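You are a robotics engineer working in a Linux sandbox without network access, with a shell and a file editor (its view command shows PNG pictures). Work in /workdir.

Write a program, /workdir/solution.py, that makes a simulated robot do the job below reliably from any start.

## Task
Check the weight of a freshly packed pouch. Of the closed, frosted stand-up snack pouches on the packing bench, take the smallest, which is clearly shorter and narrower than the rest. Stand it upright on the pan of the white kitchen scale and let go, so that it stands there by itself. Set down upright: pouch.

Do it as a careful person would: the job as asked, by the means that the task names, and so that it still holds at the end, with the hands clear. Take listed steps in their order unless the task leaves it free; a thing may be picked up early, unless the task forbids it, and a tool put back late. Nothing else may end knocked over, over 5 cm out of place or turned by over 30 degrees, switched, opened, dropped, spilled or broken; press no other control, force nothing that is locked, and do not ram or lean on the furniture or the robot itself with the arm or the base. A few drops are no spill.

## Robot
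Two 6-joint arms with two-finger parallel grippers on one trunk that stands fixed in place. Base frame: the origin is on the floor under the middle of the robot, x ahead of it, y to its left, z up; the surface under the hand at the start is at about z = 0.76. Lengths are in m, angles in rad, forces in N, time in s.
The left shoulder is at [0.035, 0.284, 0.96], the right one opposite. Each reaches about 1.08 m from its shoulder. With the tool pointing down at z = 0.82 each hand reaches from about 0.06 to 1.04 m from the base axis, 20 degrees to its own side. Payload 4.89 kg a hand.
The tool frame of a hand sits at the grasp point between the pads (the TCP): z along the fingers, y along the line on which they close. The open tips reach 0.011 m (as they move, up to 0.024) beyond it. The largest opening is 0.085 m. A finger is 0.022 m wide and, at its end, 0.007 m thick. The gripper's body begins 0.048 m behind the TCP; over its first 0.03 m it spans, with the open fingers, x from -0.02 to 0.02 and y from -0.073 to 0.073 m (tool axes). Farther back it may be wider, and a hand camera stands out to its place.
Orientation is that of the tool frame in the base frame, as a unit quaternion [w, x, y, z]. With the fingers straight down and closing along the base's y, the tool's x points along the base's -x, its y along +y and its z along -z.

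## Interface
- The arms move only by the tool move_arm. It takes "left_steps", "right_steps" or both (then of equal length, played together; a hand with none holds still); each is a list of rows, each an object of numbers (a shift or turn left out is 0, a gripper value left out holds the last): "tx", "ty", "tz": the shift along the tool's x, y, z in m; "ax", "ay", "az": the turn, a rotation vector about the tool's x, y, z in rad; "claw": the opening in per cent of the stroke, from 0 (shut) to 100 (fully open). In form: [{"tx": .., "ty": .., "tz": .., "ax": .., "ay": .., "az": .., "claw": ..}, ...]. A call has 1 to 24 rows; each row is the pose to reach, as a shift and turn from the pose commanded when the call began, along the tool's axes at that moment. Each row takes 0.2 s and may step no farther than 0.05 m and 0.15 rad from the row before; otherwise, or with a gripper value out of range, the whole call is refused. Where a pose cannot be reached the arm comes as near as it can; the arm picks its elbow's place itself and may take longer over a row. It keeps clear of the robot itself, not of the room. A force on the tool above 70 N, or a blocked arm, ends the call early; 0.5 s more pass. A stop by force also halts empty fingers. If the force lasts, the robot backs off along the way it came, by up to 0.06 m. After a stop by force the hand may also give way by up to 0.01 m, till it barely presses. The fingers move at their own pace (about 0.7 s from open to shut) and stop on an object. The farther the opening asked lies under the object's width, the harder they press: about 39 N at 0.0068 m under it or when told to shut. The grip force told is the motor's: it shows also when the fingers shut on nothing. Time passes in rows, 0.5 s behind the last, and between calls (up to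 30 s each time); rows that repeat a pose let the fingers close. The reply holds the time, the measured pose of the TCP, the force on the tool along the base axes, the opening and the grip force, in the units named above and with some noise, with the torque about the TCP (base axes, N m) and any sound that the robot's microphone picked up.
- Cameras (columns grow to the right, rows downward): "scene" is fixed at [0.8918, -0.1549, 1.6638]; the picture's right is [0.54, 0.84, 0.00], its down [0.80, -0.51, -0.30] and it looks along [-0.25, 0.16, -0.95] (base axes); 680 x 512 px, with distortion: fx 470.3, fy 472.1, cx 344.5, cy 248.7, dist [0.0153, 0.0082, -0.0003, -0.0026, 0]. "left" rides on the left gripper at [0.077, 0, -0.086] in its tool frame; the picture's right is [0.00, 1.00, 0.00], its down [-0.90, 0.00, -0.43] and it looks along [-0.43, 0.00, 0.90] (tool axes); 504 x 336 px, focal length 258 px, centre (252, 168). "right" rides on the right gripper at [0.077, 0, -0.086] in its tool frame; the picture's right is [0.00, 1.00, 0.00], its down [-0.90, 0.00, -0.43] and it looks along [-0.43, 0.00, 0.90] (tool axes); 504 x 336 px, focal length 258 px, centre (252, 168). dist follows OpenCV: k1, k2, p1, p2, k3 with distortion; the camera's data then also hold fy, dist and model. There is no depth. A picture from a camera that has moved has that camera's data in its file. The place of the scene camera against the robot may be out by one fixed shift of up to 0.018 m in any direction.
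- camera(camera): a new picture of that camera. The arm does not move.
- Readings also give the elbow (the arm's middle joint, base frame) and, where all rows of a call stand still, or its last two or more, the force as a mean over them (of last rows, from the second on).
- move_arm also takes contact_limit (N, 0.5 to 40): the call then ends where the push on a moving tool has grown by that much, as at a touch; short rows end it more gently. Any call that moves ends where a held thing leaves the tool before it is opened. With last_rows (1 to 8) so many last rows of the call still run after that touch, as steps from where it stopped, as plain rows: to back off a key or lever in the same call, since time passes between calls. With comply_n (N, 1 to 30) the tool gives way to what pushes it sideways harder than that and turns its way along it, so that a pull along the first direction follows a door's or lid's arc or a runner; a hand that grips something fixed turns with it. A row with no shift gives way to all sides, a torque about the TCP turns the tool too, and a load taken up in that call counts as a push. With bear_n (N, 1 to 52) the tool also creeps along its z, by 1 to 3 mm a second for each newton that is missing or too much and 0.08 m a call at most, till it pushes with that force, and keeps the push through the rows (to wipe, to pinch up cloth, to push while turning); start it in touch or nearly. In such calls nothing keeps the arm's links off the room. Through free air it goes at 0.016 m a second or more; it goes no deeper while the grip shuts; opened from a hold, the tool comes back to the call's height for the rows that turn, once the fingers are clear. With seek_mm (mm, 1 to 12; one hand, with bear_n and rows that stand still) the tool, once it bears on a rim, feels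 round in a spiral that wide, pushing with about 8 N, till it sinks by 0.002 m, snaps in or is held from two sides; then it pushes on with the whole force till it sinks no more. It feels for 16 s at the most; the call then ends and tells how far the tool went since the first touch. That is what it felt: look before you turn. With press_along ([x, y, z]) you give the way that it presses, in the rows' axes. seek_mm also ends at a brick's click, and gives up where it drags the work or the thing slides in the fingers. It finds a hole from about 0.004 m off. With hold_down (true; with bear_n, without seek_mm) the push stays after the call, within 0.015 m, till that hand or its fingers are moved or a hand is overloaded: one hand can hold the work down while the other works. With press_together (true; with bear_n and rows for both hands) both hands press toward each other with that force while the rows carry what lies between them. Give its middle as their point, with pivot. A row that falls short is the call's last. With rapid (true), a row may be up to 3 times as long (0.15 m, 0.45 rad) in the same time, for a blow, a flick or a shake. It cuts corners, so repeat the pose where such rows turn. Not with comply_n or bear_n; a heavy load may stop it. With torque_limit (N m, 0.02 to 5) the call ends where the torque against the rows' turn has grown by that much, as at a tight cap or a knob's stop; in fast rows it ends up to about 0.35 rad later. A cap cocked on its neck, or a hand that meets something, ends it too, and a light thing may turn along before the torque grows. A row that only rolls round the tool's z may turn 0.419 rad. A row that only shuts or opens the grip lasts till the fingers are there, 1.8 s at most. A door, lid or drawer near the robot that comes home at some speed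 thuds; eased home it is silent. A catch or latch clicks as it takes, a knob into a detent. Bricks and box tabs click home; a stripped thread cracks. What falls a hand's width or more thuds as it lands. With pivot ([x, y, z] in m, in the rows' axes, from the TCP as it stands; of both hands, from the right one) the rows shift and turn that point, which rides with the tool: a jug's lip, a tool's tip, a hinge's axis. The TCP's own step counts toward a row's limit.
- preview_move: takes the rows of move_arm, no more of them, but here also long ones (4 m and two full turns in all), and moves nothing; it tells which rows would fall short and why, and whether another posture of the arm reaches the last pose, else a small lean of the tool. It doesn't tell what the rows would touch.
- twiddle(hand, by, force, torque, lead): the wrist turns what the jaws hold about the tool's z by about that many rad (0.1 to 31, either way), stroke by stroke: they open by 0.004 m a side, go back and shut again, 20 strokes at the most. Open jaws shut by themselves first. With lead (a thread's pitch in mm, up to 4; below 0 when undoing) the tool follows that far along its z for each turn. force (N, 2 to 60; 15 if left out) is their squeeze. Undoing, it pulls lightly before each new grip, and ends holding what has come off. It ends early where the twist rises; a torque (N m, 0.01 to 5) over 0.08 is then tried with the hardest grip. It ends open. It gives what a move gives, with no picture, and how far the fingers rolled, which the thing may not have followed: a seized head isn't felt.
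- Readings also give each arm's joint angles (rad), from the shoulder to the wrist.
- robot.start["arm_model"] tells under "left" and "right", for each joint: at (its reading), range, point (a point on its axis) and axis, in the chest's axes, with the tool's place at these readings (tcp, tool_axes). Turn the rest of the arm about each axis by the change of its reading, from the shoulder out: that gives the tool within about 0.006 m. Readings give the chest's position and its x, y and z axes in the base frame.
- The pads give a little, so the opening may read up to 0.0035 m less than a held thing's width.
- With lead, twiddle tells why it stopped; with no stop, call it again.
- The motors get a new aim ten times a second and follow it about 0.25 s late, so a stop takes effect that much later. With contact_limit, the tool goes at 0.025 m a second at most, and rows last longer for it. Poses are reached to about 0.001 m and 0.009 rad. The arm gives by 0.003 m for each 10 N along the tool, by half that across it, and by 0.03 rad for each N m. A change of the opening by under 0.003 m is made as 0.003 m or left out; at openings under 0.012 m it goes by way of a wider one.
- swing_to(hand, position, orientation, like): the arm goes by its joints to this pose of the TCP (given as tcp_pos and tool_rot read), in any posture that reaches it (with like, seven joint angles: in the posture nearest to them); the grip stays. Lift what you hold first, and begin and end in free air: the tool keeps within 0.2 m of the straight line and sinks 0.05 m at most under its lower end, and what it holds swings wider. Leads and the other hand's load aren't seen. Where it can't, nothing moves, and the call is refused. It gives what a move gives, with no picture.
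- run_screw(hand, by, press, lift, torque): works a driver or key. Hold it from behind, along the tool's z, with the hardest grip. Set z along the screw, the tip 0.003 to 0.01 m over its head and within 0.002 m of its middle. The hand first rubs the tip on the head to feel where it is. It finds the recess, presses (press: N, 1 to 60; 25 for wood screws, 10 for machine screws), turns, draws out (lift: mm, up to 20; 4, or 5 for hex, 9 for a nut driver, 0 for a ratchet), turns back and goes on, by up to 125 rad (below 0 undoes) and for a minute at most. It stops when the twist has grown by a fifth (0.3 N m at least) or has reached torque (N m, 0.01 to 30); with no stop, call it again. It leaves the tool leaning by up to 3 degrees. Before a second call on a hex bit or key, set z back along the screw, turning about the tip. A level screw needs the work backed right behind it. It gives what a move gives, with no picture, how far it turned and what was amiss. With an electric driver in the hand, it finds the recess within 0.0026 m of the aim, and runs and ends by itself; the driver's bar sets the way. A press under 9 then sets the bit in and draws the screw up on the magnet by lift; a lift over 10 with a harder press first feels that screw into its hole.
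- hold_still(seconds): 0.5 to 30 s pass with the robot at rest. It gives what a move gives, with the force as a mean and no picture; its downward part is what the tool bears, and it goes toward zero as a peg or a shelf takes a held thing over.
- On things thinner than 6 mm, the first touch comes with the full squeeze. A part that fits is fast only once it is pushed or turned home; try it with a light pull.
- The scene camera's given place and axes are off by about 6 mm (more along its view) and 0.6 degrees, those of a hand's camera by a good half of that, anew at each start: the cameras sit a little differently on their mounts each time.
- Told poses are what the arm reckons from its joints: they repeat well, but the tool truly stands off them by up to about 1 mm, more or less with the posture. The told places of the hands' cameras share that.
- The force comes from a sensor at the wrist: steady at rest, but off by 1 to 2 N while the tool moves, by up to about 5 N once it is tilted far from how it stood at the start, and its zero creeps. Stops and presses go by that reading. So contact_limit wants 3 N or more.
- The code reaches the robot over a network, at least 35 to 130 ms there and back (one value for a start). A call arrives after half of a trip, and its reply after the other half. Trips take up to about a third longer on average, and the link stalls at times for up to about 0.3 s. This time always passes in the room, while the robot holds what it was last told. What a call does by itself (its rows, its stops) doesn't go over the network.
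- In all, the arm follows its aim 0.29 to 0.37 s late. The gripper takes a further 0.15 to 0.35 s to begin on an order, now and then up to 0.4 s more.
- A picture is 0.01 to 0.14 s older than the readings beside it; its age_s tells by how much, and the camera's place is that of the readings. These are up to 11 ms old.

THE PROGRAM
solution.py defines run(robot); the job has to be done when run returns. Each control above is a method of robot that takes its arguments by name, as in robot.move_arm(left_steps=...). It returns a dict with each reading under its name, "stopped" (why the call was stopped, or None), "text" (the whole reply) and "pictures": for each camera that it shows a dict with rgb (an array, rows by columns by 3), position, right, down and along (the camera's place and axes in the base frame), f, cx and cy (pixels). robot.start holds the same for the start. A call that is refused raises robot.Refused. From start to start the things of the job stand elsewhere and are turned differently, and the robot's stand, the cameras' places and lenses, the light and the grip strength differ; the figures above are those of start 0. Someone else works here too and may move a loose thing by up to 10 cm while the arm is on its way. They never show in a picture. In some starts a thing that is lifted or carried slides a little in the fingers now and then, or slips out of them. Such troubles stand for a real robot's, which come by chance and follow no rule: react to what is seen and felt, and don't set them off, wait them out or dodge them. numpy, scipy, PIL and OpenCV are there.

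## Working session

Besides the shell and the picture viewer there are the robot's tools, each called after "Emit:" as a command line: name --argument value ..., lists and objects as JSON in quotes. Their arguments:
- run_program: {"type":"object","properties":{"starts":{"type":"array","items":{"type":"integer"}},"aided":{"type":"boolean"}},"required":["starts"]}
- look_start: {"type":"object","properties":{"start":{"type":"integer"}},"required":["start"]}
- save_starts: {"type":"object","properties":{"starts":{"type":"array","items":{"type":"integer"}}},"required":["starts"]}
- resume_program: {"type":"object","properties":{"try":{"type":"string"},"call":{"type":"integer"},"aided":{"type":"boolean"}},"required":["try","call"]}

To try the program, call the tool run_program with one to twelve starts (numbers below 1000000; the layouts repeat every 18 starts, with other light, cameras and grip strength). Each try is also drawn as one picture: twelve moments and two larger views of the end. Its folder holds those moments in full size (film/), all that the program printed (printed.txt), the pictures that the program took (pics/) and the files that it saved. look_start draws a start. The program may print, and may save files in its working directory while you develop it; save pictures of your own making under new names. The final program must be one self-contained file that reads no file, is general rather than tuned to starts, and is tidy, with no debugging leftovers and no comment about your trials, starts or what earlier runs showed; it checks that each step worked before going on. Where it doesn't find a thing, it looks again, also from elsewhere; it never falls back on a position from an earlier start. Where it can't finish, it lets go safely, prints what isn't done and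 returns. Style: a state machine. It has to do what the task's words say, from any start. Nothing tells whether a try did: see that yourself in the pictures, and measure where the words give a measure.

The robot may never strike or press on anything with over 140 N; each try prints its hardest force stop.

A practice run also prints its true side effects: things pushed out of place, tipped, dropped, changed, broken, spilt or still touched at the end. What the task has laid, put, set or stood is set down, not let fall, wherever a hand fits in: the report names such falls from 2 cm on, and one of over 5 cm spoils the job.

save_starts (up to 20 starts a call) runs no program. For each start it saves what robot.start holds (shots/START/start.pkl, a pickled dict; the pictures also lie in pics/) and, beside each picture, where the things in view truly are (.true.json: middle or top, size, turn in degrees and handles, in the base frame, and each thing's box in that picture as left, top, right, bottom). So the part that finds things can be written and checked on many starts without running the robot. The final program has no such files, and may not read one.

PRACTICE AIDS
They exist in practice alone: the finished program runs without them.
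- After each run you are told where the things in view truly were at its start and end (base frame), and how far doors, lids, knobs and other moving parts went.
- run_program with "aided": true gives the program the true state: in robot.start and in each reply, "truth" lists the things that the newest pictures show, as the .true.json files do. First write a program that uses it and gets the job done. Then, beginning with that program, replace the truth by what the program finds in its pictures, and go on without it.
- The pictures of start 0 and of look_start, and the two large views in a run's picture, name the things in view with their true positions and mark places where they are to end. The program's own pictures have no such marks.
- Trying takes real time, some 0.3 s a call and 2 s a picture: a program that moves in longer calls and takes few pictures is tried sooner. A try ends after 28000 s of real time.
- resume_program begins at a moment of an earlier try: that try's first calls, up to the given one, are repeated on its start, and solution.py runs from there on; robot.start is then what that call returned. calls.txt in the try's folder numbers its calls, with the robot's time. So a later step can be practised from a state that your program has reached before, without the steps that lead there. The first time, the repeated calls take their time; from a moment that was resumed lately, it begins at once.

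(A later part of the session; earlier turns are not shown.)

```bash
cd /workdir; wc -l dev/*.py; cat dev/main.py
```

```text
   36 dev/base.py
   23 dev/col.py
   17 dev/data.py
   23 dev/e1.py
  118 dev/e2.py
   22 dev/e3.py
   40 dev/e4.py
    9 dev/e5.py
   16 dev/ev.py
   15 dev/evf.py
   35 dev/evp.py
   29 dev/geo.py
   69 dev/harness.py
   49 dev/kin.py
   73 dev/lib2.py
  665 dev/main.py
   11 dev/mont.py
   12 dev/offline.py
   13 dev/pk.py
   12 dev/pv.py
   11 dev/show.py
   29 dev/sl.py
   22 dev/sl2.py
   38 dev/sl3.py
   10 dev/sl4.py
   83 dev/vis.py
   35 dev/x1.py
   42 dev/x2.py
   14 dev/x3.py
 1571 total
"""Stand the smallest snack pouch on the pan of the kitchen scale.

The film is all but invisible, so the pouch is found by its bundle of pink wafer
rolls, and told from the larger pouches by that bundle's size. One hand pinches the
seal from above, carries the pouch low, lowers it till the pan bears it and lets go.
"""
import itertools
from dataclasses import dataclass
from enum import Enum, auto

import cv2
import numpy as np
from scipy.optimize import minimize
from scipy.spatial.transform import Rotation

BENCH_Z = 0.76
BENCH_AREA = np.array([[0.30, -0.65], [1.15, 0.65]])
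UP = np.array([0.0, 0.0, 1.0])

POUCH_WIDTH, POUCH_HEIGHT = 0.123, 0.135
ROLLS_STANDING = (0.074, 0.027, 0.083)   # the bundle: along its heading, across, high
ROLLS_LYING = (0.080, 0.070, 0.026)
SCALE_SIZE = (0.22, 0.17)                # heading: from the display to the pan
SCALE_TOP = BENCH_Z + 0.018
PAN_CENTRE, PAN_HALF = (0.018, 0.0), 0.07
TARE_BUTTON = np.array([-0.086, -0.055])

PINCH_BELOW_TOP = 0.014                  # middle of the seal, under the pouch's top edge
PINCH_AHEAD = 0.012                      # middle of the pads' contact, beyond the TCP
CARRY_LIFT = 0.033
BEARING_FORCE = 0.8                      # a little more than the pouch weighs
OPEN, AJAR, SHUT = 100, 70, 0
MAX_PICKS, MAX_LOOKS, MAX_SEARCHES, MAX_CORRECTIONS = 10, 6, 6, 2


# ---------------------------------------------------------------- geometry

def wrap(angle, period=2 * np.pi):
    return (angle + period / 2) % period - period / 2


def ramp(x, zero, one):
    return np.clip((x - zero) / (one - zero), 0, 1)


def distance(a, b):
    return np.linalg.norm(a[:2] - b[:2])


def heading(origin, target):
    return np.arctan2(target[1] - origin[1], target[0] - origin[0])


def axes(yaw):
    """Rows: the directions along and across a heading."""
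    return np.array([[np.cos(yaw), np.sin(yaw)], [-np.sin(yaw), np.cos(yaw)]])


def outline(pose, length, width, chamfer):
    """Corners of a chamfered rectangle at pose = (x, y, yaw)."""
    a, b = length / 2, width / 2
    half = np.array([[a, b - chamfer], [a - chamfer, b], [chamfer - a, b], [-a, b - chamfer]])
    return pose[:2] + np.vstack([half, -half]) @ axes(pose[2])


def turn(axis, angle):
    x, y, z = axis
    cross = np.array([[0, -z, y], [z, 0, -x], [-y, x, 0.0]])
    return np.eye(3) + np.sin(angle) * cross + (1 - np.cos(angle)) * cross @ cross


# A tool pose is (x, y, z, yaw, lean, tilt). With the angles at zero the fingers point
# down and close along y. Tilt swings them forward, in the plane of the pads; lean
# swings them to the left, out of that plane.
DOWN = np.diag([-1.0, 1.0, -1.0])


def tool_axes(pose):
    yaw, lean, tilt = pose[3:]
    return turn(UP, yaw) @ turn((1, 0, 0), lean) @ turn((0, 1, 0), -tilt) @ DOWN


def moved(pose, up=0.0, back=0.0):
    """The pose raised, and drawn back along the fingers."""
    return np.r_[pose[:3] + up * UP - back * tool_axes(pose)[:, 2], pose[3:]]


def pinch_pose(xy, floor, yaw, lean, tilt):
    """The pose whose pads close on the seal of a pouch that stands at xy."""
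    seal = np.r_[xy, floor + POUCH_HEIGHT - PINCH_BELOW_TOP, yaw, lean, tilt]
    return moved(seal, back=PINCH_AHEAD)


def view_pose(pinch):
    """A pose over a pinch from which the hand's camera looks along the seal."""
    pose = pinch.copy()
    pose[5] = max(pose[5], 0.15)
    return moved(pose, up=0.02, back=0.08)


# ---------------------------------------------------------------- vision

@dataclass
class Pouch:
    xy: np.ndarray
    yaw: float
    floor: float
    standing: bool
    score: float


@dataclass
class Scale:
    xy: np.ndarray
    yaw: float

    @property
    def pan(self):
        return self.xy + PAN_CENTRE @ axes(self.yaw)

    def covers(self, xy, margin):
        return np.all(np.abs(axes(self.yaw) @ (xy - self.xy)) < np.array(SCALE_SIZE) / 2 - margin)

    def pan_margin(self, pouch):
        """How far inside the pan's edge the whole pouch stays."""
        ends = pouch.xy + np.outer([-0.5, 0.5], POUCH_WIDTH * axes(pouch.yaw)[0])
        return PAN_HALF - np.abs((ends - self.pan) @ axes(self.yaw).T).max()


def project(picture, points):
    rays = points - np.asarray(picture["position"])
    depth = np.maximum(rays @ picture["along"], 1e-3)
    x, y = (np.clip(rays @ picture[axis] / depth, -2, 2) for axis in ("right", "down"))
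    k1, k2, p1, p2, k3 = picture.get("dist", (0,) * 5)
    r = x * x + y * y
    gain = 1 + r * (k1 + r * (k2 + r * k3))
    x, y = (x * gain + 2 * p1 * x * y + p2 * (r + 2 * x * x),
            y * gain + 2 * p2 * x * y + p1 * (r + 2 * y * y))
    return picture["f"] * x + picture["cx"], picture.get("fy", picture["f"]) * y + picture["cy"]


class TopView:
    """An image of a picture, mapped onto a level plane at height z."""

    def __init__(self, picture, image, z, area, cell):
        self.origin, self.cell, self.z = area[0], cell, z
        self.eye = np.asarray(picture["position"])
        x, y = np.meshgrid(*(np.arange(low, high + cell / 2, cell) for low, high in area.T))
        u, v = project(picture, np.stack([x, y, np.full_like(x, z)], -1))
        self.map = cv2.remap(np.float32(image), np.float32(u), np.float32(v), cv2.INTER_LINEAR)

    def fill(self, points):
        mask = np.zeros(self.map.shape, np.uint8)
        hull = cv2.convexHull(np.int32(np.round(16 * (points - self.origin) / self.cell)))
        cv2.fillConvexPoly(mask, hull, 255, cv2.LINE_AA, 4)
        return mask / np.float32(255)

    def seen_at(self, points, z):
        """Where points at another height appear in this view."""
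        return self.eye[:2] + (points - self.eye[:2]) * (self.eye[2] - self.z) / (self.eye[2] - z)

    def peak(self, values):
        return self.origin + self.cell * np.array(cv2.minMaxLoc(values)[3])


def around(xy, radius):
    return np.array([xy - radius, xy + radius])


def morph(image, operation, size):
    return cv2.morphologyEx(image, operation, cv2.getStructuringElement(cv2.MORPH_ELLIPSE, (size, size)))


def best_pose(score, seeds):
    steps = np.vstack([np.zeros(3), np.diag([0.008, 0.008, 0.2])])
    fits = [minimize(lambda pose: -score(pose), seed, method="Nelder-Mead",
                     options=dict(initial_simplex=seed + steps, xatol=1e-3, fatol=1e-3))
            for seed in seeds]
    best = min(fits, key=lambda fit: fit.fun)
    return best.x, -best.fun


def levels(picture):
    """The picture's colours, smoothed and relative to its own brightness."""
    rgb = cv2.GaussianBlur(np.float32(picture["rgb"]), (0, 0), 0.7) + 8
    return rgb / np.percentile(rgb.max(2), 80)


def pinkness(picture):
    red, green, blue = np.moveaxis(levels(picture), 2, 0)
    redder, bluer = np.log(red / green), np.log(blue / green)
    return (ramp(redder, 0.25, 0.42) * ramp(redder, 0.92, 0.76) * ramp(bluer, -0.20, -0.08)
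            * ramp(bluer, 0.36, 0.22) * ramp(red - 0.25 * redder, 0.32, 0.52))


def whiteness(picture):
    """1 for white, -1 for other colours, 0 for what may hide the scale: black and pink."""
    rgb = levels(picture)
    light = rgb.max(2)
    greener = rgb[..., 1] / np.maximum(rgb[..., 0], rgb[..., 2])
    white = ramp(rgb.min(2) / light, 0.70, 0.80) * ramp(light, 0.45, 0.65) * ramp(greener, 1.06, 1.02)
    return white - (1 - white) * ramp(light, 0.35, 0.55) * (1 - pinkness(picture))


def fit_rolls(picture, pink, seed, floor, standing):
    """Fit a box to the pink: its top has to be pink, and nothing beyond its outline."""
    length, width, height = ROLLS_STANDING if standing else ROLLS_LYING
    eye = np.asarray(picture["position"])
    xy = eye[:2] + (seed[:2] - eye[:2]) * (eye[2] - floor - height) / (eye[2] - seed[2])
    view = TopView(picture, pink, floor + height, around(xy, 0.09), 0.001)
    solid = morph(morph(morph(view.map, cv2.MORPH_OPEN, 3), cv2.MORPH_CLOSE, 17), cv2.MORPH_OPEN, 7)

    def score(pose):
        top = outline(pose, length, width, 0.006)
        body = view.fill(np.vstack([top, view.seen_at(top, floor)]))
        return (solid * (view.fill(top) + body - 1)).sum() * view.cell ** 2 / (length * width)

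    pose, fit = best_pose(score, [np.r_[xy, yaw] for yaw in np.arange(4) * np.pi / 4])
    return Pouch(pose[:2], pose[2], floor, standing, fit)


def find_pouch(picture, scale, area=BENCH_AREA, least=0.18):
    """The small pouch, standing or lying, on the bench or on the scale; or None."""
    pink = pinkness(picture)
    z = BENCH_Z + ROLLS_STANDING[2]
    view = TopView(picture, pink, z, area, 0.002)
    density = cv2.GaussianBlur(morph(view.map, cv2.MORPH_OPEN, 3), (0, 0), 8)
    fits = []
    for _ in range(3):
        if density.max() < 0.08:
            break
        seed = np.r_[view.peak(density), z]
        density *= 1 - view.fill(outline(seed * (1, 1, 0), 0.14, 0.14, 0.04))
        for standing in (True, False):
            fit = fit_rolls(picture, pink, seed, BENCH_Z, standing)
            if scale and scale.covers(fit.xy, 0.02):
                fit = fit_rolls(picture, pink, seed, SCALE_TOP, standing)
            fits.append(fit)
    return max((fit for fit in fits if fit.score > (least if fit.standing else 0.6)),
               key=lambda fit: fit.score, default=None)


def seen_from(picture, origin, yaw):
    """The picture, with its camera told in a level frame of that origin and heading."""
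    frame = turn(UP, -yaw)
    return dict(picture, position=frame @ (picture["position"] - origin),
                **{axis: frame @ picture[axis] for axis in ("right", "down", "along")})


def seal_headings(picture, pouch):
    """Both headings along a lying pouch's rolls; first the one where zip and seal show as lines."""
    grey = levels(picture).mean(2)

    def view(yaw, z, area):
        return TopView(seen_from(picture, np.r_[pouch.xy, pouch.floor], yaw), grey, z, np.array(area), 0.001).map

    def stripes(yaw):
        return np.abs(np.diff(view(yaw, ROLLS_LYING[2], [[-0.03, -0.028], [0.03, 0.028]]).mean(1))).mean()

    def lines(yaw):
        profile = np.median(view(yaw, 0.01, [[0.052, -0.045], [0.106, 0.045]]), axis=0)
        steps = np.abs(profile[3:] - profile[:-3])
        return steps[:25].max() * steps[28:].max()

    yaw = max(pouch.yaw + np.arange(4) * np.pi / 2, key=stripes)
    return sorted((yaw, yaw + np.pi), key=lambda yaw: -max(lines(yaw + twist) for twist in np.arange(-3, 4) * 0.04))


def find_scale(picture, known=None):
    """The scale, or None unless enough of its edge shows to fix its place."""
    white = whiteness(picture)

    def template(view, pose):
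        rim = view.fill(outline(pose, SCALE_SIZE[0] + 0.05, SCALE_SIZE[1] + 0.05, 0.025))
        return 2 * view.fill(outline(pose, *SCALE_SIZE, 0.012)) - rim

    wide = TopView(picture, white, SCALE_TOP, around(known.xy, 0.3) if known else BENCH_AREA, 0.005)
    stamp = TopView(picture, white, SCALE_TOP, around(np.zeros(2), 0.175), 0.005)
    matches = {yaw: cv2.filter2D(wide.map, -1, template(stamp, np.array([0, 0, yaw])),
                                 borderType=cv2.BORDER_CONSTANT) for yaw in np.arange(12) * np.pi / 12}
    yaw = max(matches, key=lambda yaw: matches[yaw].max())
    seed = np.r_[wide.peak(matches[yaw]), yaw]
    view = TopView(picture, white, SCALE_TOP, around(seed[:2], 0.2), 0.002)

    def score(pose):
        shape = template(view, pose)
        return (view.map * shape).sum() / np.abs(shape).sum()

    pose, fit = best_pose(score, [seed])
    shape = template(view, pose)
    agreement = (view.map * shape).sum() / max(np.abs(view.map * shape).sum(), 1)
    shifted = max(score(pose + np.r_[0.012 * sign * axis, 0]) for axis in axes(pose[2]) for sign in (-1, 1))
    if fit < 0.45 or agreement < 0.75 or fit - shifted < 0.035:
        return None

    def button_contrast(yaw):
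        spot = np.r_[pose[:2] + TARE_BUTTON @ axes(yaw), yaw]
        button, ring = view.fill(outline(spot, 0.014, 0.014, 0.004)), view.fill(outline(spot, 0.04, 0.04, 0.012))
        return np.average(view.map, weights=ring) - np.average(view.map, weights=button)

    if known:
        return Scale(pose[:2], known.yaw + wrap(pose[2] - known.yaw, np.pi))
    # The tare button marks the display's end; unseen, that end is taken to face the robot.
    yaw = wrap(pose[2], np.pi)
    faces_away = button_contrast(yaw + np.pi) > max(button_contrast(yaw), 0) + 0.35
    return Scale(pose[:2], yaw + np.pi * faces_away)


# ---------------------------------------------------------------- arms

class Stopped(Exception):
    """A move ended before it reached its pose."""


class Arm:
    def __init__(self, robot, hand):
        self.robot, self.hand = robot, hand
        self.side = 1 if hand == "left" else -1
        model = robot.start["arm_model"][hand]
        chest = np.array(robot.start["chest position"])
        joints = [i for i, axis in enumerate(model["axis"]) if np.linalg.norm(axis) > 0.5]
        self.home, self.limits, self.joint_axes = (np.array(model[key])[joints] for key in ("at", "range", "axis"))
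        self.joint_points = np.array(model["point"])[joints] + chest
        self.home_tcp, self.home_axes = np.array(model["tcp"]) + chest, np.array(model["tool_axes"]).T
        self.reply = robot.start
        self.pose = self.measured_pose()

    def reading(self, name):
        return self.reply[f"{self.hand}_{name}"]

    def measured_pose(self):
        rotation = Rotation.from_quat(np.roll(self.reading("tool_rot"), -1)) * Rotation.from_matrix(DOWN)
        return np.r_[self.reading("tcp_pos"), rotation.as_euler("ZXY") * (1, 1, -1)]

    def bearing(self, xy):
        """The heading from this arm's shoulder to a place."""
        return heading(self.joint_points[0], xy)

    def forward(self, angles):
        """The tool's place and axes at these joint angles, and the Jacobian."""
        rotation, shift, directions, points = np.eye(3), np.zeros(3), [], []
        for axis, point, angle in zip(self.joint_axes, self.joint_points, angles - self.home):
            directions.append(rotation @ axis)
            points.append(rotation @ point + shift)
            rotation = rotation @ turn(axis, angle)
            shift = points[-1] - rotation @ point
        tcp = rotation @ self.home_tcp + shift
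        return tcp, rotation @ self.home_axes, np.c_[np.cross(directions, tcp - points), directions].T

    def reaches(self, pose, elbow_bend=0.35):
        """Whether the arm gets there with its elbow still bent and its wrist off the stops."""
        angles, goal = self.home, tool_axes(pose)
        for _ in range(25):
            tcp, rotation, jacobian = self.forward(angles)
            error = np.r_[pose[:3] - tcp, Rotation.from_matrix(goal @ rotation.T).as_rotvec()]
            if np.linalg.norm(error) < 1e-3:
                return angles[2] > elbow_bend and abs(angles[5]) < 2.85 and abs(np.sin(angles[4])) > 0.3
            step = jacobian.T @ np.linalg.solve(jacobian @ jacobian.T + 1e-4 * np.eye(6), error)
            angles = np.clip(angles + step * min(1, 0.5 / np.abs(step).max()), *self.limits.T)
        return False

    def move(self, goal, speed=0.2, claw=None, rest=0, **options):
        """Go straight to a pose, and stay there for `rest` rows."""
        change = goal - self.pose
        turn_step = min(0.12, speed)
        count = int(max(np.linalg.norm(change[:3]) / (0.2 * speed), np.abs(change[3:]).sum() / turn_step)) + 1
        self.follow([self.pose + change * (i + 1) / count for i in range(count)] + [goal] * rest, claw, **options)

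    def follow(self, path, claw=None, **options):
        for first in range(0, len(path), 24):
            frame, rows = tool_axes(self.pose), []
            for pose in path[first:first + 24]:
                values = np.r_[frame.T @ (pose[:3] - self.pose[:3]),
                               Rotation.from_matrix(frame.T @ tool_axes(pose)).as_rotvec()]
                rows.append(dict(zip(("tx", "ty", "tz", "ax", "ay", "az"), values.tolist())))
                if claw is not None:
                    rows[-1]["claw"] = claw
            self.reply = self.robot.move_arm(**{f"{self.hand}_steps": rows}, **options)
            self.pose = pose
            if self.reply["stopped"] or np.linalg.norm(pose[:3] - self.reading("tcp_pos")) > 0.008:
                self.pose = self.measured_pose()
                raise Stopped(self.reply["stopped"] or "the pose is out of reach")

    def grip(self, claw):
        self.move(self.pose, claw=claw, rest=2)

    def holds(self):
        return self.reading("opening") > 0.0006 and self.reading("gripper_force") > 3

    def upward_force(self):
        return self.reply.get(f"{self.hand}_mean force", self.reading("wrist_force"))[2]

    def park(self):
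        """Go out of the other arm's way, with the camera on the bench's middle."""
        parked = np.array([0.34, 0.56 * self.side, 1.10, -0.9 * self.side, 0.0, 0.5])
        if not np.allclose(self.pose, parked):
            self.rise()
            self.move(parked, claw=OPEN)

    def rise(self):
        """Get the fingers above the pouch's top."""
        missing = SCALE_TOP + POUCH_HEIGHT + 0.045 - self.pose[2]
        if missing > 0.005:
            self.move(moved(self.pose, up=0.5 * missing, back=0.5 * missing / abs(tool_axes(self.pose)[2, 2])), 0.1)


@dataclass
class Plan:
    arm: Arm
    yaw: float
    lean: float
    tilt: float


def placing_pose(arm, scale, yaw, tilt, elbow_bend):
    """The pose that stands the pouch on the pan, best along a diagonal, where it has most room."""
    bearing = arm.bearing(scale.pan)
    options = scale.yaw + np.arange(24) * np.pi / 12
    options = [option for option in bearing + wrap(options - bearing) if abs(option - bearing) < 1.9]
    options.sort(key=lambda option: 0.4 * abs(option - yaw) + abs(wrap(option - scale.yaw - np.pi / 4, np.pi / 2)))
    for option in options:
        pose = pinch_pose(scale.pan, SCALE_TOP, option, 0.0, tilt)
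        if arm.reaches(moved(pose, up=0.03), elbow_bend) and arm.reaches(view_pose(pose), elbow_bend - 0.1):
            return pose
    return None


def make_plan(arms, pouch, scale, preferred=None):
    """The arm and the most upright hand that reach both the pouch and the pan."""
    options = []
    for arm, flip, tilt, lean in itertools.product(arms, (0, np.pi), range(0, 50, 5), (0, 6, -6, 12, -12, 20, -20)):
        bearing = arm.bearing(pouch.xy)
        aside = wrap(pouch.yaw + flip - bearing)
        if abs(aside) < 1.9:
            cost = tilt / 10 + abs(lean) / 4 + 0.3 * abs(aside)
            if preferred and (arm is not preferred.arm or abs(bearing + aside - preferred.yaw) > np.pi / 2):
                cost += 1.5
            options.append((cost, Plan(arm, bearing + aside, np.radians(lean), np.radians(tilt))))
    for _, plan in sorted(options, key=lambda option: option[0]):
        pinch = pinch_pose(pouch.xy, pouch.floor, plan.yaw, plan.lean, plan.tilt)
        if (plan.arm.reaches(moved(pinch, up=CARRY_LIFT)) and plan.arm.reaches(view_pose(pinch), 0.25)
                and placing_pose(plan.arm, scale, plan.yaw, plan.tilt, 0.5) is not None):
            return plan
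    return None


# ---------------------------------------------------------------- the job

class State(Enum):
    SEARCH = auto()
    APPROACH = auto()
    PINCH = auto()
    LIFT = auto()
    CARRY = auto()
    LOWER = auto()
    RELEASE = auto()
    INSPECT = auto()
    CONFIRM = auto()
    RECOVER = auto()
    GIVE_UP = auto()
    END = auto()


class Job:
    def __init__(self, robot):
        self.robot = robot
        self.arms = [Arm(robot, hand) for hand in ("right", "left")]
        self.pouch = self.scale = self.plan = self.target = self.trouble = None
        self.picks = self.searches = self.corrections = 0

    def run(self):
        state = State.SEARCH
        while state is not State.END:
            try:
                state = getattr(self, state.name.lower())()
            except (Stopped, self.robot.Refused) as reason:
                print(f"{state.name}: {reason}")
                if state is State.GIVE_UP:
                    return
                state = self.fail(reason) if state is State.RECOVER else State.RECOVER

    def fail(self, trouble):
        self.trouble = trouble
        return State.GIVE_UP

    def picture(self, camera):
        return self.robot.camera(camera=camera)["pictures"][camera]

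    def use(self, arm):
        self.arm = arm
        for other in self.arms:
            if other is not arm:
                other.park()

    def look_at_pouch(self):
        """Renew the pouch's place, and the scale's if it shows, with the working hand's camera."""
        picture = self.picture(self.arm.hand)
        self.scale = find_scale(picture, self.scale) or self.scale
        pouch = find_pouch(picture, self.scale, around(self.pouch.xy, 0.2), least=0.38)
        self.pouch = pouch or self.pouch
        return pouch

    def viewpoints(self):
        """Pictures from ever more places: as things stand, with the arms away, then from over the bench."""
        yield self.picture("scene")
        for arm in self.arms:
            arm.park()
        for camera in ("scene", "right", "left"):
            yield self.picture(camera)
        for arm, x, y in itertools.product(self.arms, (0.50, 0.68), (0.0, 0.3)):
            self.use(arm)
            arm.move(np.array([x, y * arm.side, 1.08, 0.0, 0.0, 0.1]), claw=OPEN)
            yield self.picture(arm.hand)

    def search(self):
        self.searches += 1
        if self.searches > MAX_SEARCHES:
            return self.fail("the pouch is lost from sight again and again")
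        pouch = scale = None
        for picture in self.viewpoints():
            scale = scale or find_scale(picture, self.scale)
            pouch = pouch or find_pouch(picture, scale)
            if pouch and scale:
                self.pouch, self.scale = pouch, scale
                return State.APPROACH
        return self.fail(f"the {'scale' if pouch else 'small pouch'} is not to be seen")

    def approach(self):
        """Hover over the pouch till a look shows it where the hand was aimed."""
        for _ in range(MAX_LOOKS):
            if not self.pouch.standing:
                return self.fail("the pouch has fallen over")
            self.plan = make_plan(self.arms, self.pouch, self.scale, self.plan)
            if not self.plan:
                return self.fail("no hand reaches both the pouch and the pan")
            self.use(self.plan.arm)
            self.arm.rise()
            aim = self.aim()
            self.arm.move(view_pose(aim), claw=OPEN)
            if not self.look_at_pouch():
                return State.SEARCH
            if self.on_aim(aim, 0.025, 0.2):
                return State.PINCH
        return State.SEARCH

    def aim(self):
        plan = self.plan
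        yaw = plan.yaw + wrap(self.pouch.yaw - plan.yaw, np.pi)
        return pinch_pose(self.pouch.xy, self.pouch.floor, yaw, plan.lean, plan.tilt)

    def on_aim(self, aim, shift, twist):
        change = self.aim() - aim
        return self.pouch.standing and np.linalg.norm(change[:3]) < shift and abs(change[3]) < twist

    def pinch(self):
        """Come down round the seal, looking again on the way, and shut the fingers."""
        self.picks += 1
        if self.picks > MAX_PICKS:
            return self.fail("the pouch does not stay in the fingers")
        for height, options in ((0.04, dict(speed=0.12)), (0.0, dict(contact_limit=8))):
            aim = self.aim()
            self.arm.move(moved(aim, up=height), claw=OPEN, **options)
            if not self.look_at_pouch() or not self.on_aim(aim, 0.015, 0.2):
                return State.RECOVER
        self.arm.grip(SHUT)
        return State.LIFT if self.arm.holds() else State.RECOVER

    def lift(self):
        # Over the pan the pouch only has to clear that.
        height = 0.012 if self.pouch.floor == SCALE_TOP else CARRY_LIFT
        self.arm.move(moved(self.arm.pose, up=height), 0.04, rest=1)
        return State.CARRY if self.arm.holds() else State.RECOVER

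    def carry(self):
        """Bring the pouch over the pan, and follow the scale if it has been moved."""
        origin = self.arm.pose
        for _ in range(MAX_LOOKS):
            self.target = placing_pose(self.arm, self.scale, self.arm.pose[3], self.plan.tilt, 0.25)
            if self.target is None:
                break
            self.arm.move(np.r_[self.target[:2], origin[2], self.target[3:]], 0.07)
            if not self.arm.holds():
                return State.RECOVER
            before = self.scale
            self.look_at_scale()
            if distance(before.pan, self.scale.pan) < 0.004:
                return State.LOWER
        self.arm.move(origin, 0.07)
        self.target = self.aim()
        return State.LOWER

    def look_at_scale(self):
        idle = next(arm for arm in self.arms if arm is not self.arm)
        for camera in (self.arm.hand, idle.hand, "scene"):
            scale = find_scale(self.picture(camera), self.scale)
            if scale:
                if camera != "scene" or distance(scale.pan, self.scale.pan) > 0.035:
                    self.scale = scale
                return

    def lower(self):
        """Go down in short steps till the pouch's weight has left the hand."""
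        self.arm.move(moved(self.arm.pose, up=-0.002), 0.02, rest=3)
        hanging = self.arm.upward_force()
        while self.arm.pose[2] > self.target[2] - 0.004:
            self.arm.move(moved(self.arm.pose, up=-0.0035), 0.02, rest=3)
            if self.arm.upward_force() > hanging + BEARING_FORCE:
                break
        return State.RELEASE if self.arm.holds() else State.RECOVER

    def release(self):
        self.arm.grip(AJAR)
        self.arm.rise()
        self.arm.move(view_pose(self.target), 0.12, claw=OPEN)
        self.pouch.xy = self.target[:2]
        return State.INSPECT

    def inspect(self):
        """See from close by that the pouch stands well within the pan."""
        if not self.look_at_pouch():
            return State.SEARCH
        if not self.pouch.standing or distance(self.pouch.xy, self.scale.pan) > 0.04:
            return State.APPROACH
        if self.scale.pan_margin(self.pouch) < 0.004 and self.corrections < MAX_CORRECTIONS:
            self.corrections += 1
            return State.APPROACH
        return State.CONFIRM

    def confirm(self):
        """With both hands away, see that the pouch still stands there."""
        self.arm.park()
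        for camera in ("scene", self.arm.hand):
            picture = self.picture(camera)
            scale = find_scale(picture, self.scale)
            pouch = scale and find_pouch(picture, scale, around(scale.pan, 0.2))
            if pouch and pouch.standing and distance(pouch.xy, scale.pan) < 0.05:
                print("Done: the small pouch stands on the scale's pan.")
                return State.END
        return State.SEARCH

    def recover(self):
        """After a slip, a miss or a stop: free the hand and find the pouch anew."""
        self.let_go()
        self.pouch.xy = self.arm.pose[:2]
        self.arm.move(view_pose(np.r_[self.arm.pose[:2], SCALE_TOP + POUCH_HEIGHT, self.arm.pose[3:]]), 0.12)
        return State.APPROACH if self.look_at_pouch() else State.SEARCH

    def let_go(self):
        if self.arm.holds() and self.arm.reading("opening") < 0.01:
            floor = SCALE_TOP if self.scale.covers(self.arm.pose[:2], 0.0) else BENCH_Z
            self.target = pinch_pose(self.arm.pose[:2], floor, *self.arm.pose[3:])
            self.lower()
        self.arm.grip(OPEN)
        self.arm.rise()

    def give_up(self):
        print(f"Not done: the small pouch does not stand on the scale's pan, as {self.trouble}.")
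        self.let_go()
        self.arm.park()
        return State.END


def run(robot):
    Job(robot).run()
```

```bash
cd /workdir; cat dev/harness.py; echo ------; cat dev/x2.py
```

```text
# ======== dev harness
import pickle, traceback
_run = run
class _Spy:
    def __init__(s, r):
        s._r = r; s.start = r.start; s.Refused = r.Refused; s.log = []; s.K = {}; s.n = 0; s.state='?'; s.job=None; s._truth(r.start)
    def _truth(s, rep):
        for t in rep.get('truth', []):
            for n in ('small unlabelled', 'scale pan'):
                if n in t['name']:
                    if n=='scale pan' and n in s.K and np.linalg.norm(np.subtract(s.K[n]['top'],t['top']))>0.003: print('  ## SCALE MOVED',s.K[n]['top'],t['top'],t.get('yaw')); _TRACE.append('<SCALE %s>'%np.round((np.array(t['top'])-s.K[n]['top'])[:2]*1e3))
                    if n!='scale pan' and n in s.K and s.state in('search','approach','pinch','confirm') and np.linalg.norm(np.subtract(s.K[n]['centre'],t['centre']))>0.012: _TRACE.append('<POUCH %s>'%np.round((np.array(t['centre'])-s.K[n]['centre'])*1e3))
                    s.K[n] = t
    def camera(s, camera):
        r = s._r.camera(camera=camera); s.n += 1; s._truth(r)
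        s.log.append(dict(tag=s.state, cam=camera, n=s.n, pic=r['pictures'][camera], pouch=s.K.get('small unlabelled'), pan=s.K.get('scale pan'), rd={k: v for k, v in r.items() if k not in ('pictures', 'truth','text')}))
        return r
    def move_arm(s, **kw):
        r = s._r.move_arm(**kw); s.n += 1; s._truth(r)
        h = 'left' if 'left_steps' in kw else 'right'; t = s.K.get('small unlabelled')
        p = np.array(r[h + '_tcp_pos']); rel = ''
        if t:
            yaw = (Rotation.from_quat(np.roll(r[h+'_tool_rot'], -1)) * Rotation.from_matrix(DOWN)).as_euler('ZXY')[0]
            rel = 'pouch %s rel %s below %.0f' % (t['centre'], np.round(axes(yaw) @ (np.array(t['centre']) - p)[:2] * 1e3), (p[2] - t['centre'][2]) * 1e3)
        print('  %d t=%.1f %s %s op %.4f g %.0f F %s %s %s' % (s.n, r['t'], h[0], p, r[h + '_opening'], r[h + '_gripper_force'], r.get(h + '_mean force', r[h + '_wrist_force']), rel, (r['stopped'] or '')[:70]))
        if r['stopped']: _TRACE.append('<%s z%.3f>' % (r['stopped'][:24], p[2]))
        return r
    def __getattr__(s, n):
        f = getattr(s._r, n)
        def g(**kw):
            r = f(**kw); s.n += 1; s._truth(r); return r
        return g
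_SPY = None; _TRACE = []
def _wrap_state(name):
    f = getattr(Job, name)
    def g(self):
        _SPY.state = name; _SPY.job = self; print('STATE', name); _TRACE.append(name[:4]); return f(self)
    setattr(Job, name, g)
for _s in State:
    if _s.name != 'END': _wrap_state(_s.name.lower())
_fp, _fs, _mp = find_pouch, find_scale, make_plan
def find_pouch(*a, **k):
    p = _fp(*a, **k); t = _SPY.K.get('small unlabelled')
    if p is None: print('  pouch: none')
    else: print('  pouch: %s yaw %.0f floor %.3f %s %.2f' % (p.xy.round(3), np.degrees(p.yaw), p.floor, 'standing' if p.standing else 'LYING', p.score), '' if not t else 'err %s true %s' % (np.round(axes(p.yaw) @ (p.xy - t['centre'][:2]) * 1e3), t['centre']))
    return p
def find_scale(*a, **k):
    p = _fs(*a, **k); t = _SPY.K.get('scale pan')
    if p is None: print('  scale: none', _SPY.log[-1]['cam'])
    else: print('  scale: %s yaw %.0f' % (p.pan.round(3), np.degrees(p.yaw)), _SPY.log[-1]['cam'], '' if not t else 'err %s' % np.round((p.pan - t['top'][:2]) * 1e3))
    return p
def make_plan(*a, **k):
    p = _mp(*a, **k)
    if p:
        print('  plan', p.arm.hand, np.degrees([p.yaw, p.lean, p.tilt]).round()); _TRACE.append('[%s l%.0f t%.0f]'%(p.arm.hand[0],np.degrees(p.lean),np.degrees(p.tilt)))
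    return p
def run(robot):
    global _SPY
    import sys
    out = sys.stdout; sys.stdout = open('trace.txt', 'w')
    _SPY = _Spy(robot)
    try: _run(_SPY)
    except Exception: print(traceback.format_exc()); _TRACE.append(traceback.format_exc()[-600:])
    sys.stdout.close(); sys.stdout = out
    pickle.dump(_SPY.log, open('log.pkl', 'wb'))
    t, s = _SPY.K.get('small unlabelled'), _SPY.K.get('scale pan')
    print('TRACE', ' '.join(_TRACE), '' if not (t and s) else 'END %s' % np.round((np.array(t['centre']) - s['top']) * 1e3))
------

def _t():
    t=_SPY.K['small unlabelled']; return 'c%s'%np.round(np.array(t['centre'])*1e3).astype(int)
def _run(robot):
    job=Job(robot); job.search(); out=[]
    for n,(TH,W,IN) in enumerate(VARS):
        job.picks=job.searches=0
        if job.pouch.standing:
            st=job.approach(); a=job.arm; aim=job.aim(); side=axes(aim[3])[1]
            if n==0: sg=-np.sign(side@(job.scale.xy-job.pouch.xy)); d0=side*sg; home=job.pouch.xy.copy()
            d=side*np.sign(side@d0); aim[4:]=0
            a.move(moved(aim,up=0.05)-np.r_[d*0.03,0,0,0,0],claw=0); a.move(aim-np.r_[d*0.03,0,0,0,0],0.1); a.move(aim+np.r_[d*0.06,0,0,0,0],0.08); a.rise()
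        a=job.arm; b=a.bearing(job.pouch.xy)
        a.move(np.r_[job.pouch.xy,0.99,b,0,0],claw=OPEN); job.look_at_pouch()
        a.move(np.r_[job.pouch.xy-0.03*axes(b)[0],0.98,b,0,0]); pic=job.picture(a.hand); p=job.pouch=find_pouch(pic,job.scale,around(job.pouch.xy,0.2))
        if p.standing: out.append('not toppled'); continue
        hs=seal_headings(pic,p); tc=np.array(_SPY.K['small unlabelled']['centre'][:2]); line=['th%d w%d in%d'%(TH,W*1e3,IN*1e3),'head %.0f %s'%(np.degrees(wrap(hs[0])),'ok' if abs(wrap(hs[0]-heading(p.xy,tc)))<0.7 else 'WRONG'),_t()]
        h0=min(hs,key=lambda h:abs(wrap(h-heading(p.xy,tc)))); s=axes(h0)[0]; edge=p.xy+s*0.092
        sg=1 if abs(wrap(h0-np.pi/2-b))<np.pi/2 else -1; yaw=b+wrap(h0-sg*np.pi/2-b); th=np.radians(TH)*sg; w=W
        def tip_pose(along,h):
            q=np.r_[0,0,0,yaw,-th,0]; R=tool_axes(q); up=-sg*R[:,1]; ext=0.024-0.013*(w/0.085)**2
            q[:3]=np.r_[edge-s*along,BENCH_Z+h]-ext*R[:,2]+(w/2+0.007)*up
            return q
        try:
            a.move(tip_pose(-0.012,0.08),claw=100*w/0.085); a.move(tip_pose(-0.012,0.012),0.1)
            try: a.move(tip_pose(-0.012,-0.004),0.03,contact_limit=3)
            except Stopped: pass
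            h=a.pose[2]-tip_pose(0,0)[2]+0.001; line.append('h%.0f'%(h*1e3))
            a.move(tip_pose(-0.012,h),0.03); a.move(tip_pose(IN-(w/2+0.007)*np.cos(th),h),0.03); line.append(_t()); job.picture(a.hand)
            a.grip(SHUT); line.append(_t()+' op%.1f'%(a.reading('opening')*1e3)); job.picture(a.hand)
            if a.holds():
                P=a.pose[:3]+0.012*tool_axes(a.pose)[:,2]; path=[]
                for f in np.arange(1,21)/20:
                    ang=f*np.pi/2; top=P+np.r_[s*0.11*(np.cos(ang)-1),(BENCH_Z+0.14-P[2])*np.sin(ang)]
                    path.append(moved(np.r_[top,yaw,-th*(1-f),0],back=0.012))
                a.follow(path); t=np.array(_SPY.K['small unlabelled']['centre']); line.append('hang %s'%np.round(np.r_[axes(yaw)@(t-a.pose[:3])[:2],a.pose[2]-t[2]]*1e3)); job.picture(a.hand)
                a.move(np.r_[home,a.pose[2:]],0.07); job.target=moved(pinch_pose(home,BENCH_Z,yaw,0,0),up=-0.03); job.lower(); t=np.array(_SPY.K['small unlabelled']['centre']); line.append('down %s'%np.round(np.r_[axes(yaw)@(t-a.pose[:3])[:2],a.pose[2]-t[2],t[2]-BENCH_Z]*1e3)); a.grip(16); a.grip(AJAR); line.append(_t())
        except Stopped as e: line.append(str(e)[:60])
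        a.grip(OPEN); a.move(moved(a.pose,up=0.03,back=0.03)); a.move(np.r_[a.pose[:2],0.99,yaw,0,0.1]); job.pouch.xy=a.pose[:2]; job.look_at_pouch(); line.append('UP' if job.pouch.standing else 'lying')
        out.append(' '.join(line))
    del _TRACE[:]; _TRACE.append('\n'+'\n'.join(out))
VARS=[(25,.04,.036),(25,.04,.046),(35,.04,.036),(15,.04,.046),(25,.055,.036),(25,.055,.046),(35,.04,.03),(15,.055,.04)]
```

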